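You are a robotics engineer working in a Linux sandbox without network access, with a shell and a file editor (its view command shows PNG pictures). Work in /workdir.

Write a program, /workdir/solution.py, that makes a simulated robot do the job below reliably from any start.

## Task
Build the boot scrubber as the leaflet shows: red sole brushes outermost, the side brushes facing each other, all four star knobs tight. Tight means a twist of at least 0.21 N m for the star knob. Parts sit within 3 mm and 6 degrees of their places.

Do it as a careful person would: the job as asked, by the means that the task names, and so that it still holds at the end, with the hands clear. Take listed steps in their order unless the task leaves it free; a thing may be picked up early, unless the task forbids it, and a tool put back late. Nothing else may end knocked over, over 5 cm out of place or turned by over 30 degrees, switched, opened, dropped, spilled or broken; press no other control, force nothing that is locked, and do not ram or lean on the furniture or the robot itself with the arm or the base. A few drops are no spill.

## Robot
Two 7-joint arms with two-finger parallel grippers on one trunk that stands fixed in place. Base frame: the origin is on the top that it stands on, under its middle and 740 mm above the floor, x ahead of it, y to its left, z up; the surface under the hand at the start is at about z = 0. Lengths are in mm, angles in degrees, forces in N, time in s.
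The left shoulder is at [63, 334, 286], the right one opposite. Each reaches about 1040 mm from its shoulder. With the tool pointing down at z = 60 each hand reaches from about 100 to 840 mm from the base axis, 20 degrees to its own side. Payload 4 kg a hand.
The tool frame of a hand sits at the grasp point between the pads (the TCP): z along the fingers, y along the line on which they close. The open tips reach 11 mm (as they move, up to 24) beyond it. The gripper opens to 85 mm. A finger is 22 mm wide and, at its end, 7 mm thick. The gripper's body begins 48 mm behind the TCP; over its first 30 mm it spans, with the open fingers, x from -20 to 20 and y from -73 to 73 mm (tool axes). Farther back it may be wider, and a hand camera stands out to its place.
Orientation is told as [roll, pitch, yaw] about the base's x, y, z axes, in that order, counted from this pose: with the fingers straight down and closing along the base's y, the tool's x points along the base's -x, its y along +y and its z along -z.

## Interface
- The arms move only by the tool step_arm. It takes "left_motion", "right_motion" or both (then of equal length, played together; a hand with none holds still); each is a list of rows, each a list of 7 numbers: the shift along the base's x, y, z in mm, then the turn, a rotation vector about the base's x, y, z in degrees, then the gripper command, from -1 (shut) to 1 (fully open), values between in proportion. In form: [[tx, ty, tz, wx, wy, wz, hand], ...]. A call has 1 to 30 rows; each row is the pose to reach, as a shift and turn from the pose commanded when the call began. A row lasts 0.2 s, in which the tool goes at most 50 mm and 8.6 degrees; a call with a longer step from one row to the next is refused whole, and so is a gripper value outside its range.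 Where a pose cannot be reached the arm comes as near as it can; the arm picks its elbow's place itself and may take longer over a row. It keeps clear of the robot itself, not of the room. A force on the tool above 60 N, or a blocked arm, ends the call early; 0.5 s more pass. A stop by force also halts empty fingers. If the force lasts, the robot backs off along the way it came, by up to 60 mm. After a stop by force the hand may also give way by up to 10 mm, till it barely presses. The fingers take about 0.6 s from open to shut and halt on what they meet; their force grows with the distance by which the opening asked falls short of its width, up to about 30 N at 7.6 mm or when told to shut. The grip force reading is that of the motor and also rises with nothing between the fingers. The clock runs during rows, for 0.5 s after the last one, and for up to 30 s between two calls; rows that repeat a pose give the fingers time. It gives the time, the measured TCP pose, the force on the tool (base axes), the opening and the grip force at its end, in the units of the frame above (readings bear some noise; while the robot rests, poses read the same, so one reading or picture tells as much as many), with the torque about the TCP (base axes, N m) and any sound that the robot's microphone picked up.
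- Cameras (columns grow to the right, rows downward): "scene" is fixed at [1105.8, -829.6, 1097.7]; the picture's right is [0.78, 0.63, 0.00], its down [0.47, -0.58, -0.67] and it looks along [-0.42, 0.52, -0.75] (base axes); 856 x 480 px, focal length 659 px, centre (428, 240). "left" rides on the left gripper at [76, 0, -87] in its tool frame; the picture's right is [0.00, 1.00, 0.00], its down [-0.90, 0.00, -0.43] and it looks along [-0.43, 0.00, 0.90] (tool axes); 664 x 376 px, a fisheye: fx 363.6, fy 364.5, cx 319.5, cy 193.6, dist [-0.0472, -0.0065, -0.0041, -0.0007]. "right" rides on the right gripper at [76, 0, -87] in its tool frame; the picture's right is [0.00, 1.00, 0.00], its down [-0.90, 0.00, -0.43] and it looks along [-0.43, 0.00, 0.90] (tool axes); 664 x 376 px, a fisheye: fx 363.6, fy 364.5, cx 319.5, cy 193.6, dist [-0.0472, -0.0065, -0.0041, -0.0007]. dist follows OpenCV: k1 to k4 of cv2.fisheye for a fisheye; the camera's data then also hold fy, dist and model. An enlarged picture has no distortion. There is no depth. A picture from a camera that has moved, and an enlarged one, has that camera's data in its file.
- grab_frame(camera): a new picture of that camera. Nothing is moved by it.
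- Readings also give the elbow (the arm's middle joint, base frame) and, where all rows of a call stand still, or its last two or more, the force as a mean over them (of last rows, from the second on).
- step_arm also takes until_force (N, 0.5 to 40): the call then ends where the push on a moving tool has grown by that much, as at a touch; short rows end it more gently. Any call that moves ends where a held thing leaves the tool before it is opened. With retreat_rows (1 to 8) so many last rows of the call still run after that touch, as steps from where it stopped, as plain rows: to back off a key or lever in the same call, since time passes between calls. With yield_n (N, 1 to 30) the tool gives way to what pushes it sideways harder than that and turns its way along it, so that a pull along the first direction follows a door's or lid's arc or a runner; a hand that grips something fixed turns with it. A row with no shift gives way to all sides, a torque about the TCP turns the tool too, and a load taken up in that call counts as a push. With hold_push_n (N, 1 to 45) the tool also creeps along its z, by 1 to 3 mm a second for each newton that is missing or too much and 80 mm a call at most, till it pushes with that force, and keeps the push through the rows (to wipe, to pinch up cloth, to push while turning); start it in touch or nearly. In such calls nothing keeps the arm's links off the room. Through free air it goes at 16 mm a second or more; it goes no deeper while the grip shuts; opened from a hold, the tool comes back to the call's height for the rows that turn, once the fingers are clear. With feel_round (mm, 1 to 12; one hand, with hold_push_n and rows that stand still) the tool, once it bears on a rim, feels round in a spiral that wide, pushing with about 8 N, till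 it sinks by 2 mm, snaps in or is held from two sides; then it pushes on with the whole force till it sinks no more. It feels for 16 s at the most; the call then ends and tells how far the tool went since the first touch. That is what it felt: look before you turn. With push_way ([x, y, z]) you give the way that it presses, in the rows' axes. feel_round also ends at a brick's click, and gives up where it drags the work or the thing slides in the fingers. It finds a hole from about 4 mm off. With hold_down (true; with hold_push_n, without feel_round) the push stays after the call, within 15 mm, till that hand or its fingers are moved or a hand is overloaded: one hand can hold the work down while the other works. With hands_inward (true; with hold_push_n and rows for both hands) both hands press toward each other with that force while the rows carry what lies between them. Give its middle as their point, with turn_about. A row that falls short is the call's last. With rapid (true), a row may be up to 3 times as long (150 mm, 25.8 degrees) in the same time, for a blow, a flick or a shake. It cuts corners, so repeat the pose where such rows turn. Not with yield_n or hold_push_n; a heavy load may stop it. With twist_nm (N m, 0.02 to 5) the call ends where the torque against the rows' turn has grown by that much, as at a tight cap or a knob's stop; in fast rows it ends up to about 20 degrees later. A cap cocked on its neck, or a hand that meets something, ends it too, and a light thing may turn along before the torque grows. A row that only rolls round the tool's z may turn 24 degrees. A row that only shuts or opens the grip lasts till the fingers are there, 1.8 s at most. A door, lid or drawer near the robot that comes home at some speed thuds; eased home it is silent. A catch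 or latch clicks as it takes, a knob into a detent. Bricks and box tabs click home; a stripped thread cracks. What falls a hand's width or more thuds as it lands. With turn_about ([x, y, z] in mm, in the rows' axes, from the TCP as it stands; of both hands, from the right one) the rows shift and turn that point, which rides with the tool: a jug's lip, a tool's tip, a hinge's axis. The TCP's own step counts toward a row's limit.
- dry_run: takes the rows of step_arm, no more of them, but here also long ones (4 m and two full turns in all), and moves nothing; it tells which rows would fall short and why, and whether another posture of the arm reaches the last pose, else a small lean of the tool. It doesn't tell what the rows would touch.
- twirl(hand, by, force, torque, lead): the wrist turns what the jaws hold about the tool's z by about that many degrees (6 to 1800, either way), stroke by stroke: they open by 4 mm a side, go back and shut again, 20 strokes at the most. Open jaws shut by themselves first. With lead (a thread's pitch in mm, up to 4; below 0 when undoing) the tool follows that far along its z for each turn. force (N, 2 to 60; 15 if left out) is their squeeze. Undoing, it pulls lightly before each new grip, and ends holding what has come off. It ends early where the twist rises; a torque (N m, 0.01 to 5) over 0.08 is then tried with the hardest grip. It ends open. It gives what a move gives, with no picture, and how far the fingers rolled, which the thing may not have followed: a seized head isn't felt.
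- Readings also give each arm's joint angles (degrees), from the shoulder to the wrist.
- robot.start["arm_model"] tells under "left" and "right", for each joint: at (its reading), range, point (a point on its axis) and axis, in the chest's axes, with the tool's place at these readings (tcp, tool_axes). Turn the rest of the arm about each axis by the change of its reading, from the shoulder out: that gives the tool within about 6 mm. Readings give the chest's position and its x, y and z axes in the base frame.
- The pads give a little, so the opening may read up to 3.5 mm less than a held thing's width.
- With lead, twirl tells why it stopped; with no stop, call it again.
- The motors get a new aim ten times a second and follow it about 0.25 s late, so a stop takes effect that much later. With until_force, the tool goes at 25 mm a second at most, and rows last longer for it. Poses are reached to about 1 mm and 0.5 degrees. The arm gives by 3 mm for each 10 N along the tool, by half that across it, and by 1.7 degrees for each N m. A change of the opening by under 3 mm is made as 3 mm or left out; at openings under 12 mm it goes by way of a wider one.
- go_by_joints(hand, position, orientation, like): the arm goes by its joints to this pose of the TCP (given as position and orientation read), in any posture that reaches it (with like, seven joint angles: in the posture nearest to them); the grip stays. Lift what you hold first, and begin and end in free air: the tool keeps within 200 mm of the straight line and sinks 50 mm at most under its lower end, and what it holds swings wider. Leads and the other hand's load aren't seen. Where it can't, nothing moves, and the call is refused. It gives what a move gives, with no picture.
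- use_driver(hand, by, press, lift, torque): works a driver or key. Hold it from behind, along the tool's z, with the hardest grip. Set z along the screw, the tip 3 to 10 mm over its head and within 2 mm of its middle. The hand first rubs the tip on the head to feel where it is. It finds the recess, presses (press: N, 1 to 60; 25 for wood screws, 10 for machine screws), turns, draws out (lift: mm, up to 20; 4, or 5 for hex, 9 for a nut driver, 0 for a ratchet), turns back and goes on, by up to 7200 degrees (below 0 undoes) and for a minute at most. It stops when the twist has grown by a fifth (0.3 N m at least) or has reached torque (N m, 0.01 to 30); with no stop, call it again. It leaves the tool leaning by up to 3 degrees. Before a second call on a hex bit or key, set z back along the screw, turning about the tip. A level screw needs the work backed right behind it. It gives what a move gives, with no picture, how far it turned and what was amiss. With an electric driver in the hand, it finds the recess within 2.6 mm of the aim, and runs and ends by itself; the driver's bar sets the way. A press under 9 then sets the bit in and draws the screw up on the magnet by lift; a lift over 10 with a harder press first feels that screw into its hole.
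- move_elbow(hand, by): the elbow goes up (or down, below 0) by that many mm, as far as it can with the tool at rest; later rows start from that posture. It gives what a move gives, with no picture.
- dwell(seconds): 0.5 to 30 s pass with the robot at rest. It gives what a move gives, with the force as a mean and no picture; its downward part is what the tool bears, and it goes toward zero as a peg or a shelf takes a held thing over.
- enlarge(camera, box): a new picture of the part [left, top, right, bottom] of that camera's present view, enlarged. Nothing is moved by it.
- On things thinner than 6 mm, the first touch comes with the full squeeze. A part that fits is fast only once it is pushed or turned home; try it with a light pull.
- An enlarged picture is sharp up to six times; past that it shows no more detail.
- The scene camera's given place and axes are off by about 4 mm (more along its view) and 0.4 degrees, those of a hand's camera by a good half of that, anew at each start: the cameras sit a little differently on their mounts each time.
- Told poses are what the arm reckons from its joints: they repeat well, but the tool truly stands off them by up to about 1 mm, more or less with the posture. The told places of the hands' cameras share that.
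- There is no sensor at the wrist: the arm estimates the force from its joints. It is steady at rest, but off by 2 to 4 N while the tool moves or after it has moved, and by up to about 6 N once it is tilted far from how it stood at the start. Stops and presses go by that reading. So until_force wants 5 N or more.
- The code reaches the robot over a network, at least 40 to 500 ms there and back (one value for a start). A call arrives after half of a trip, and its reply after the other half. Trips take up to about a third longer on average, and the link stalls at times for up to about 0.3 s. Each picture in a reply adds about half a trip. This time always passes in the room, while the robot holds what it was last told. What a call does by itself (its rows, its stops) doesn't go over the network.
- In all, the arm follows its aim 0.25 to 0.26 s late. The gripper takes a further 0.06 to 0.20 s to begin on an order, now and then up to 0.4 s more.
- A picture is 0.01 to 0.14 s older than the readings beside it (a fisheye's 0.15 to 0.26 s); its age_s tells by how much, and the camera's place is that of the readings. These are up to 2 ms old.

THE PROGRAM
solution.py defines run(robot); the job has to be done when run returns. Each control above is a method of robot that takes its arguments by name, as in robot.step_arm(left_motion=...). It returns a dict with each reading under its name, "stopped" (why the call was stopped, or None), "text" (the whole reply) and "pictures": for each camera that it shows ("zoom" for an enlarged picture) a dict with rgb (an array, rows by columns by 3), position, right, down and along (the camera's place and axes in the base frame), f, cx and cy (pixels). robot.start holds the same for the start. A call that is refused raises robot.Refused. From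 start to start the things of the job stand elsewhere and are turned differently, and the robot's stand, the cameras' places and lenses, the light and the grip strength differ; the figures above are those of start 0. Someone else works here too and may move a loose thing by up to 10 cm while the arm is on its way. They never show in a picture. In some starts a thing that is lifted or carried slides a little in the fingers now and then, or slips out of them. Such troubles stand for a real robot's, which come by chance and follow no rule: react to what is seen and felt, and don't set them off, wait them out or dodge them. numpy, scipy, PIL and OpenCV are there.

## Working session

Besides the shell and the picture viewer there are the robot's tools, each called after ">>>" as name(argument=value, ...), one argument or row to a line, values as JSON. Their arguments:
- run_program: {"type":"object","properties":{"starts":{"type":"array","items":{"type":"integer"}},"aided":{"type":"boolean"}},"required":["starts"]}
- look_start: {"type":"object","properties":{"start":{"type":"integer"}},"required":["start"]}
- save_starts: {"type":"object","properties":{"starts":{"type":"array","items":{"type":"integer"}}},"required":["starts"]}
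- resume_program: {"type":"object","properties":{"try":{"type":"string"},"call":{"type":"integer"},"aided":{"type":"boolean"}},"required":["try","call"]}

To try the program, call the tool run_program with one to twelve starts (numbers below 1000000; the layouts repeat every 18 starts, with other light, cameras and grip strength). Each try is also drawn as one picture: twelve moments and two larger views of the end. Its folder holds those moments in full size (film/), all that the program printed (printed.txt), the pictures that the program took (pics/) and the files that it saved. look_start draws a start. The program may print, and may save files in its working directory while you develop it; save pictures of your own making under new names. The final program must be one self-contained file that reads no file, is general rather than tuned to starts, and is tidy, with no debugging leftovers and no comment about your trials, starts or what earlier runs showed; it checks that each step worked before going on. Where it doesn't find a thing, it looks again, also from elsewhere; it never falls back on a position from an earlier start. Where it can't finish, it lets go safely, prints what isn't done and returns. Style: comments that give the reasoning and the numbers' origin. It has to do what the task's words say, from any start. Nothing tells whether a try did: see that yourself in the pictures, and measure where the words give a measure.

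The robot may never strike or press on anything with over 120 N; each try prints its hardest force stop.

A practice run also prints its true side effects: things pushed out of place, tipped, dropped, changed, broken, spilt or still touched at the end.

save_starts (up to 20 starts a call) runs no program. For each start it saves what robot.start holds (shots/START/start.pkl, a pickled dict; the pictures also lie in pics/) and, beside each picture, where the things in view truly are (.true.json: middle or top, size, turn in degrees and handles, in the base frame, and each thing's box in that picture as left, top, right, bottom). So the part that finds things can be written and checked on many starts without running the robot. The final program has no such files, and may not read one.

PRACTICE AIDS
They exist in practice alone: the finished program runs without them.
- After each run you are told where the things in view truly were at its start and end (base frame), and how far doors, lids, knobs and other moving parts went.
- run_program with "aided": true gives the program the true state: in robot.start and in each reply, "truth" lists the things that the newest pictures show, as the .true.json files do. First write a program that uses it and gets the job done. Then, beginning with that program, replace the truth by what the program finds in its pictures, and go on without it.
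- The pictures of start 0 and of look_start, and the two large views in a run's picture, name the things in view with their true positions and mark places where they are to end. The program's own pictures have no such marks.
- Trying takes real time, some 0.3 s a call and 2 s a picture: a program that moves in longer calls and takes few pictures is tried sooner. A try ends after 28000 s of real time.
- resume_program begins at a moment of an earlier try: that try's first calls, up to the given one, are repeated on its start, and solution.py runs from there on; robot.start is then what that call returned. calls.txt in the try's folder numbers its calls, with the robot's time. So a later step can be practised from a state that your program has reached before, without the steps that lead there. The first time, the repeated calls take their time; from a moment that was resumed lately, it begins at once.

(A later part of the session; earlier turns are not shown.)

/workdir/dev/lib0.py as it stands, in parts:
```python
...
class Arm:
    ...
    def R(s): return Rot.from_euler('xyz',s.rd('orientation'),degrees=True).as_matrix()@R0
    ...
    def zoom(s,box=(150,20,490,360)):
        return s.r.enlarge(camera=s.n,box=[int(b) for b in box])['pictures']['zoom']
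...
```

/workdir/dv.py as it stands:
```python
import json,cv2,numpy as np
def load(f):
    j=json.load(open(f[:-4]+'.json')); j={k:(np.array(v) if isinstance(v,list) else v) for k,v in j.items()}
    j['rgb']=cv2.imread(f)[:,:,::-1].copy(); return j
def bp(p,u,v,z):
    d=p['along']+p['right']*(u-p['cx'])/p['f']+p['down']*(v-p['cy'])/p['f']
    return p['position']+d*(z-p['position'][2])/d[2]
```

View /workdir/pics/a.png

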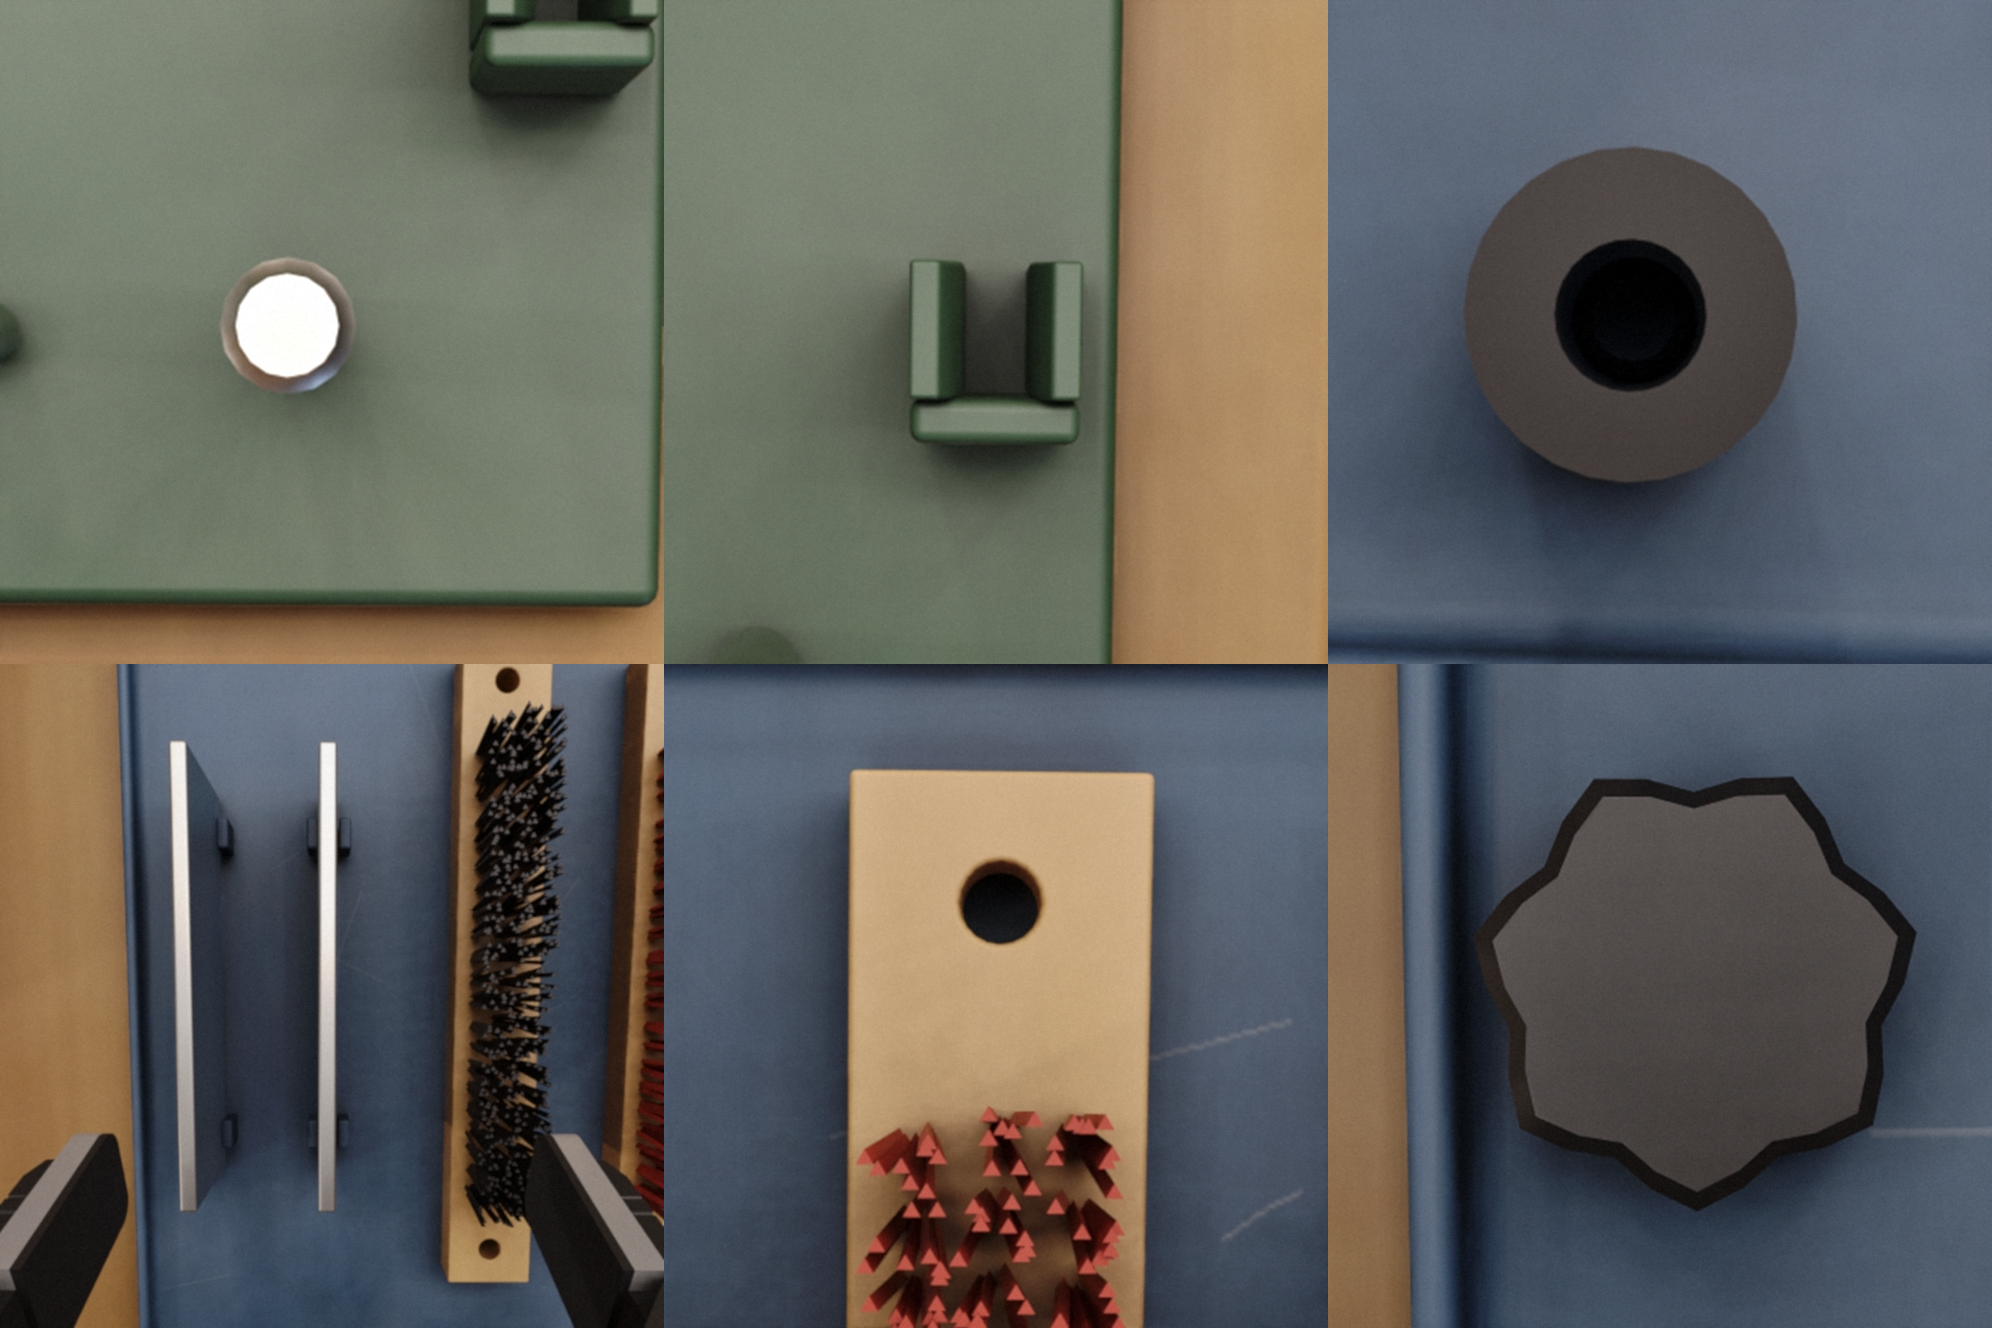

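View /workdir/pics/b.png

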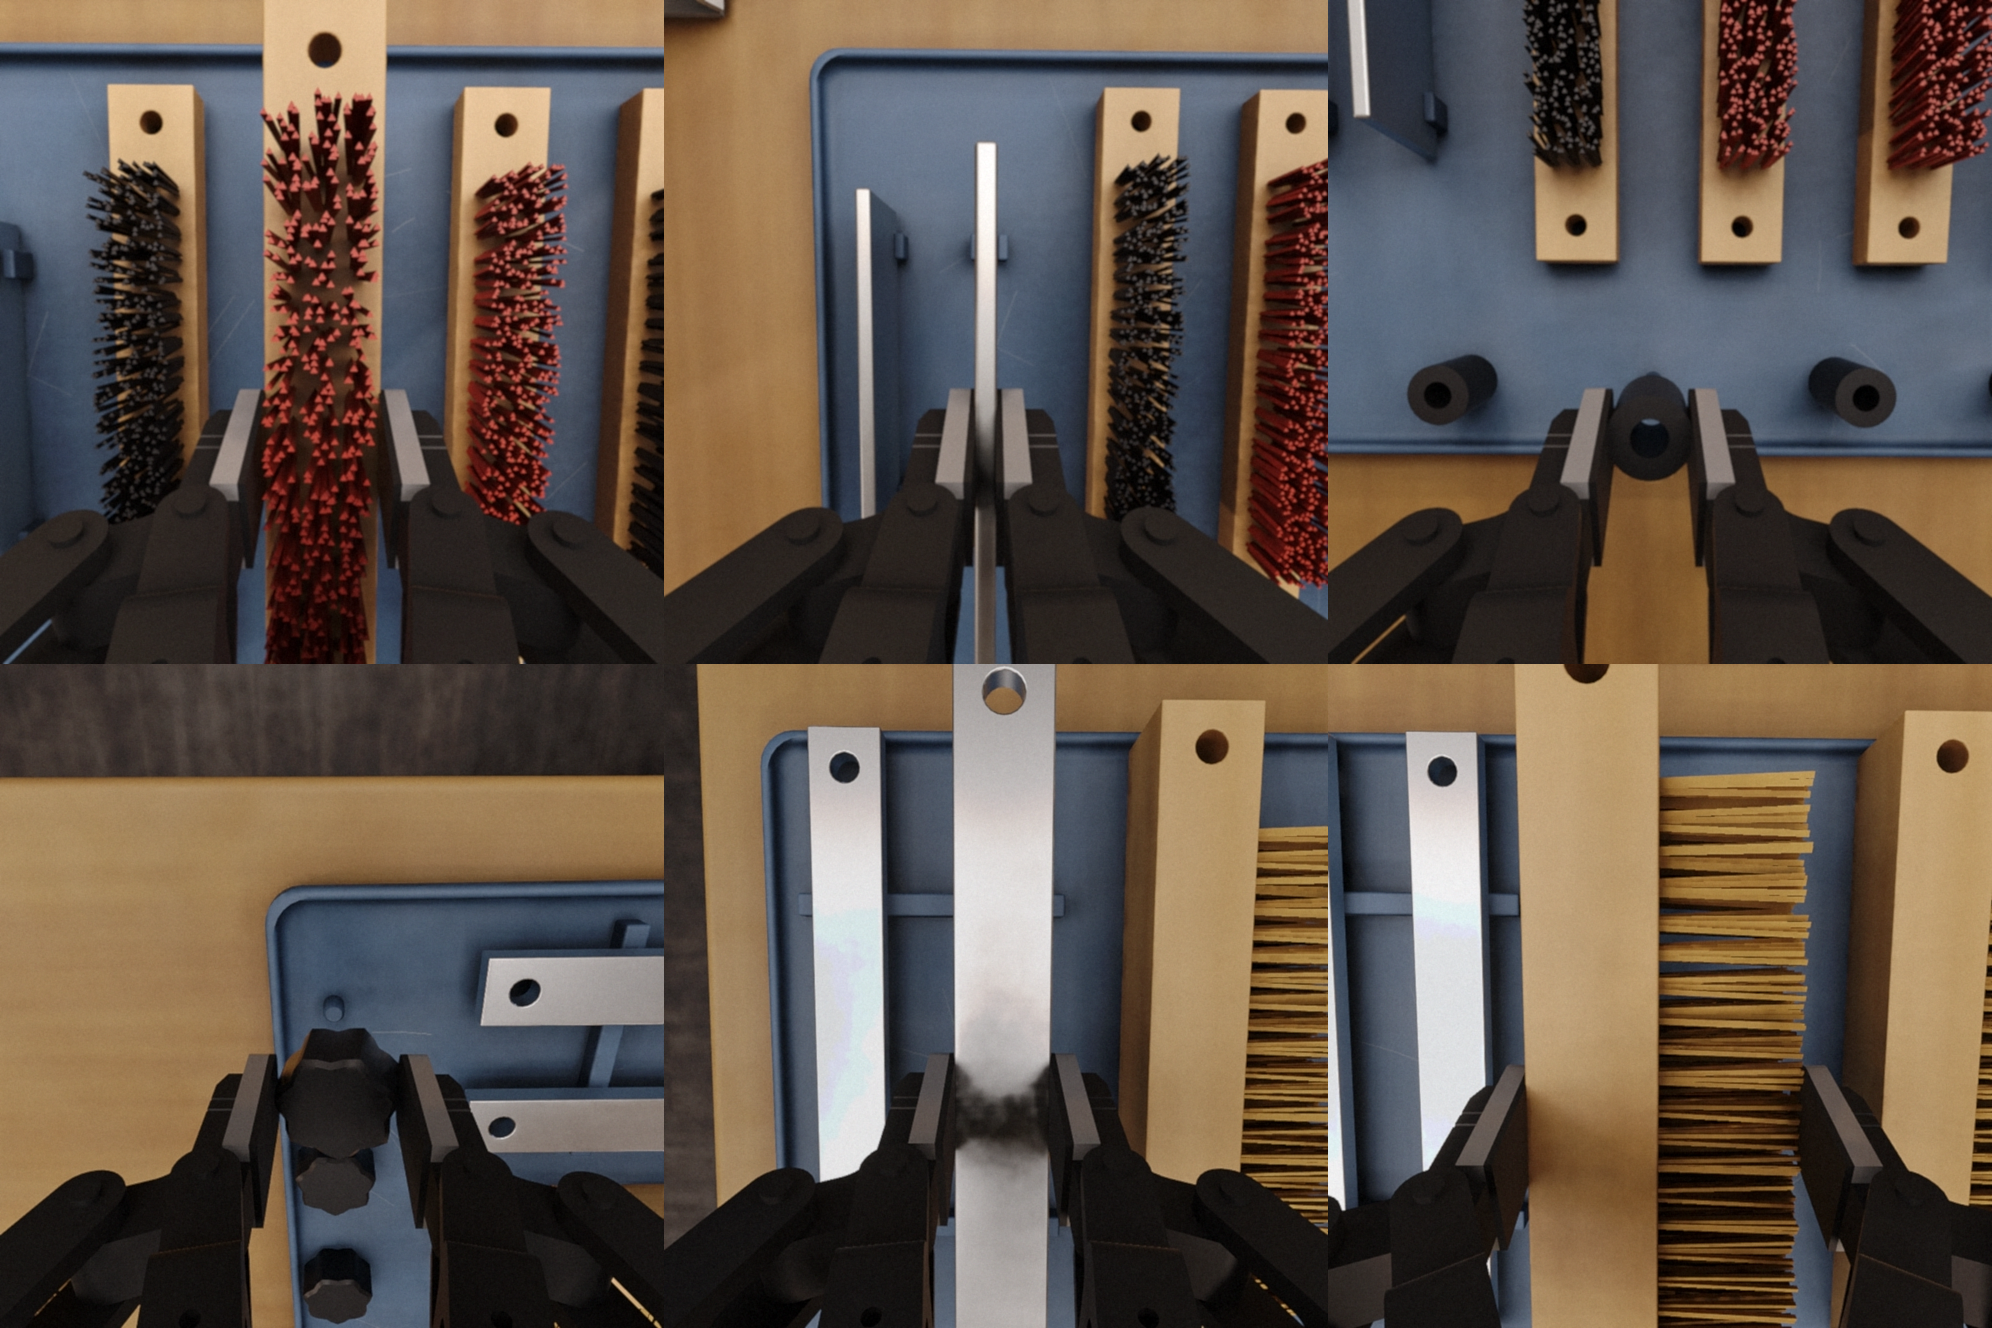

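View /workdir/pics/c.png

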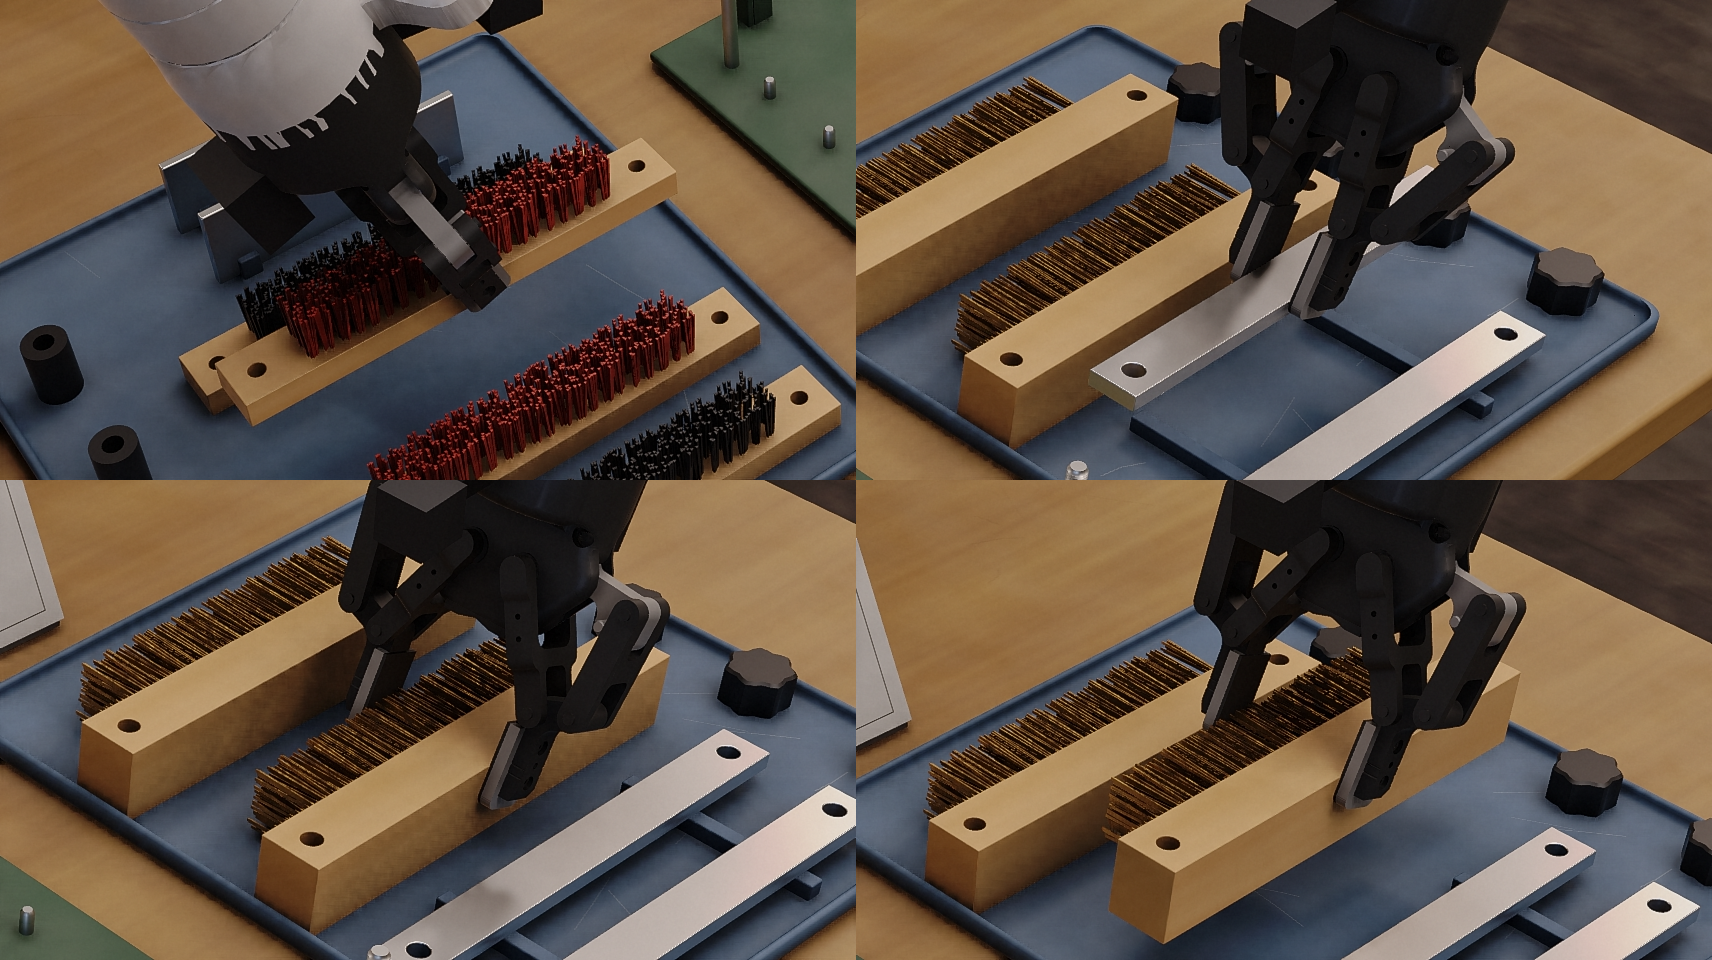

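```bash
cd /workdir; cat > dev/ms.py <<'E'
import sys,glob;sys.path.insert(0,'/workdir')
from dv import *
from scipy.spatial.transform import Rotation as Rot
np.set_printoptions(precision=2,suppress=True,linewidth=170)
def cal(f,m):
    p=load(f);R=np.array([p['right'],p['down'],p['along']]).T
    p['position']=p['position']+R@m[:3];R=R@Rot.from_rotvec(m[3:],degrees=True).as_matrix()
    p['right'],p['down'],p['along']=R.T;return p
mR=np.array([1.69,1.28,2.71,-.05,.18,-.13]);mL=np.array([-1.5,.67,.85,0,-.1,-.11])
Z=sorted(glob.glob('runs/005_start3/pics/*zoom.png'))
Rz=Rot.from_euler('z',.61,degrees=True).as_matrix()
def L(p,u,v,z): return Rz.T@(bp(p,u,v,z)-[570.15,40.1,0])
p=cal(Z[0],mR);print('stud',L(p,236,325,105),L(p,339,325,105),L(p,221,325,103),L(p,354,325,103),'plate',L(p,658,400,3),L(p,400,604,3))
for z in(29,31):
  p=cal(Z[1],mR);print('slot',[L(p,u,v,z)[:2] for u,v in((246,330),(419,330),(301,330),(362,330),(330,262),(330,398),(330,444))])
  p=cal(Z[0],mR);print('slot',[L(p,u,v,z)[:2] for u,v in((482,45),(655,45),(570,68))])
p=cal(Z[2],mR);g=p['rgb'].astype(float).mean(2)
for u in range(300,380,40): 
    d=np.abs(np.diff(cv2.GaussianBlur(g,(0,0),1)[:,u]));k=[i for i in range(1,660) if d[i]>2.5 and d[i]>=d[i-1] and d[i]>d[i+1]];print([L(p,u,i+.5,30)[1].round(2) for i in k])
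def circ(p,z,lo,name):
    g=cv2.GaussianBlur(p['rgb'][:,:,0].astype(np.float32),(0,0),1);m=(g<lo).astype(np.uint8)
    for c in cv2.findContours(m,cv2.RETR_LIST,cv2.CHAIN_APPROX_NONE)[0]:
        if 100<len(c)<700:
            P=np.array([bp(p,*q[0],z)[:2] for q in c]);ce=P.mean(0);r=np.linalg.norm(P-ce,axis=1)
            if r.std()<.25: print(name,ce,r.mean()+.5*np.linalg.norm(p['position'][2]-z)/p['f'],r.std())
circ(cal(Z[3],mR),35,45,'sleeve');circ(cal(Z[5],mR),21,150,'sole');circ(cal(Z[23],mL),21,150,'clamp');circ(cal(Z[28],mL),41,150,'side')
p=cal(Z[5],mR)
for z in(19,21,23): print('sole w',z,np.linalg.norm(bp(p,186,200,z)-bp(p,488.5,200,z)))
print('bristle',bp(p,330,107,21),bp(p,330,445,43),bp(p,338,237,21))
p=cal(Z[18],mL);g=cv2.GaussianBlur(p['rgb'].astype(np.float32),(0,0),1)
m=((g[:,:,2]-g[:,:,0])<8).astype(np.uint8);c=max(cv2.findContours(m,cv2.RETR_LIST,cv2.CHAIN_APPROX_NONE)[0],key=lambda c:cv2.contourArea(c)*(cv2.pointPolygonTest(c,(370,330),False)>0))
P=np.array([bp(p,*q[0],22)[:2] for q in c]);ce=P.mean(0);r=np.linalg.norm(P-ce,axis=1);a=np.degrees(np.arctan2(*(P-ce).T[::-1]));a=(a-a[r.argmax()])%(360/7);a=np.minimum(a,360/7-a)
print('knob',ce,[(k,r[abs(a-k)<.8].mean().round(2)) for k in range(0,27,3)])
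for uv in((1602,797),(1696,807),(1786,795),(1492,941),(1898,937)): print(np.linalg.norm(bp(p,uv[0]-1328,uv[1]-664,23)[:2]-ce))
E
python3 dev/ms.py; python3 - <<'E'
import cv2,numpy as np,glob
Z=sorted(glob.glob('/workdir/runs/004_start3/pics/*zoom.png'))
a=cv2.imread(Z[8])[150:420,240:510];b=cv2.imread(Z[17])[0:270,300:570]
o=np.hstack([a,b]);o=(255*np.clip(o/90.,0,1)**0.8).astype(np.uint8)
cv2.imwrite('/workdir/pics/a.png',cv2.resize(o,None,fx=2,fy=2))
E
```

```text
stud [ 97.11 -92.74 105.  ] [103.16 -92.7  105.  ] [ 96.14 -92.73 103.  ] [104.06 -92.69 103.  ] plate [135.25 -99.34   3.  ] [ 109.61 -120.      3.  ]
slot [array([115.37, -60.28]), array([130.76, -60.08]), array([120.26, -60.22]), array([125.69, -60.15]), array([122.76, -54.18]), array([122.92, -66.22]), array([122.97, -70.32])]
slot [array([115.75, -67.57]), array([131.03, -67.48]), array([123.55, -69.52])]
slot [array([115.43, -60.28]), array([130.68, -60.08]), array([120.28, -60.22]), array([125.66, -60.15]), array([122.76, -54.23]), array([122.91, -66.17]), array([122.97, -70.23])]
slot [array([115.63, -67.81]), array([130.77, -67.71]), array([123.36, -69.74])]
[np.float64(70.44), np.float64(69.92), np.float64(67.3), np.float64(66.69), np.float64(54.83)]
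[np.float64(70.4), np.float64(69.97), np.float64(69.53), np.float64(67.35), np.float64(66.65), np.float64(65.6), np.float64(54.96)]
sleeve [ 515.54 -407.01] 4.518645147999718 0.020617148145273632
sole [ 551.53 -164.76] 3.840351858049936 0.0392796769461044
clamp [615.32 230.48] 5.1679511819531445 0.04576583953333014
side [556.68 230.51] 4.914328149940358 0.04729053844757107
sole w 19 27.73729459017379
sole w 21 27.407117189823012
sole w 23 27.076939789472352
bristle [ 551.07 -153.12   21.  ] [ 550.82 -182.4    43.  ] [ 551.69 -164.73   21.  ]
knob [657.98 494.27] [(0, np.float64(15.83)), (3, np.float64(15.53)), (6, np.float64(15.2)), (9, np.float64(14.93)), (12, np.float64(14.71)), (15, np.float64(14.38)), (18, np.float64(14.04)), (21, np.float64(13.76)), (24, np.float64(13.52))]
14.420427458065392
12.230500950043048
14.502109169742356
14.431757283129008
14.563036452680779
```

View /workdir/pics/a.png

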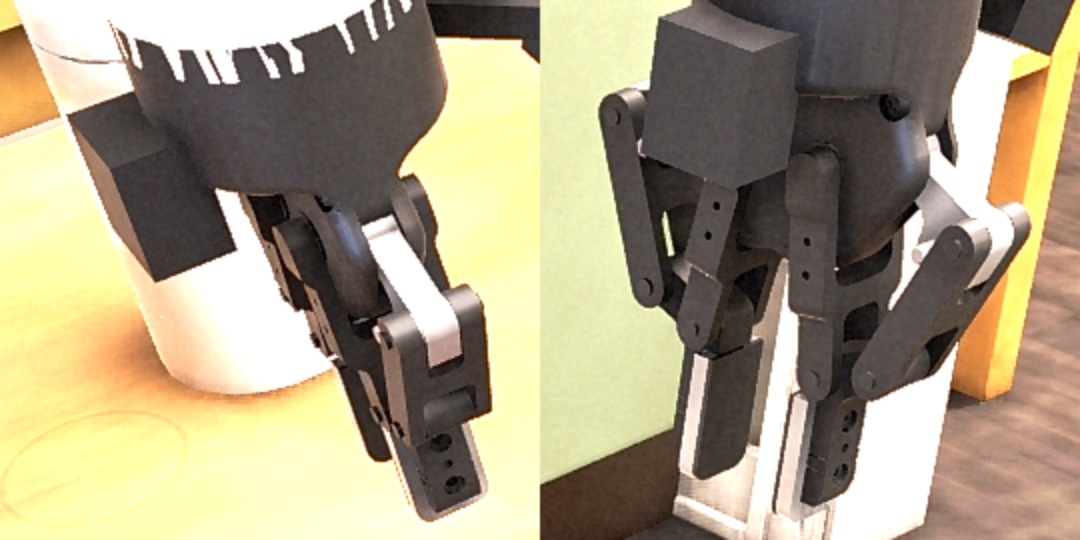

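```bash
cd /workdir; python3 - <<'E'
from dv import *
import glob
from scipy.optimize import least_squares
from scipy.spatial.transform import Rotation as Rot
Z=sorted(glob.glob('/workdir/runs/004_start3/pics/*zoom.png'))
A=load(Z[8]);B=load(Z[17]);R=Rot.from_euler('z',-90,degrees=True).as_matrix()@np.diag([-1.,1,-1])
def pr(p,X): d=X-p['position'];return np.array([d@p['right'],d@p['down']])/(d@p['along'])*p['f']+[p['cx'],p['cy']]
def f(x):
    xo,w,zl,zh,xi=x[:5];o=x[5:8];r=[]
    for q,uv in (((xo,w,zl),(158,281)),((xo,w,zh),(105,163)),((xo,-w,zh),(68,115)),((xi,w,zl),(236,251)),((-11,14,23.3),(423,522))):
        r+=list(pr(A,R@q+[480.2,-379.9,249.7]+o)-(np.array(uv)/2+[240,150]))
    for q,uv in (((xo,w,zl),(739,186)),((xo,-w,zl),(642,155)),((xo,w,zh),(754,51)),((xo,-w,zh),(657,19)),((-11,-14,23.3),(697,480))):
        r+=list(pr(B,R@q+[480.1,379.7,249.7]+o)-((np.array(uv)-[540,0])/2+[300,0]))
    return np.r_[r,o*.3]
r=least_squares(f,[-60,15,-65,-110,-35,0,0,0]);print(r.x.round(1),r.fun.round(1))
E
```

```text
[ -55.1   15.7  -85.2 -121.1  -33.9    2.1    7.9   -5.3] [-1.3  0.7  2.4  2.4 -1.1 -0.7 -0.1 -0.2 -1.1 -3.3 -2.6  1.1  0.4 -1.5
  0.6 -0.   2.4 -1.4 -0.   2.6  0.6  2.4 -1.6]
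```

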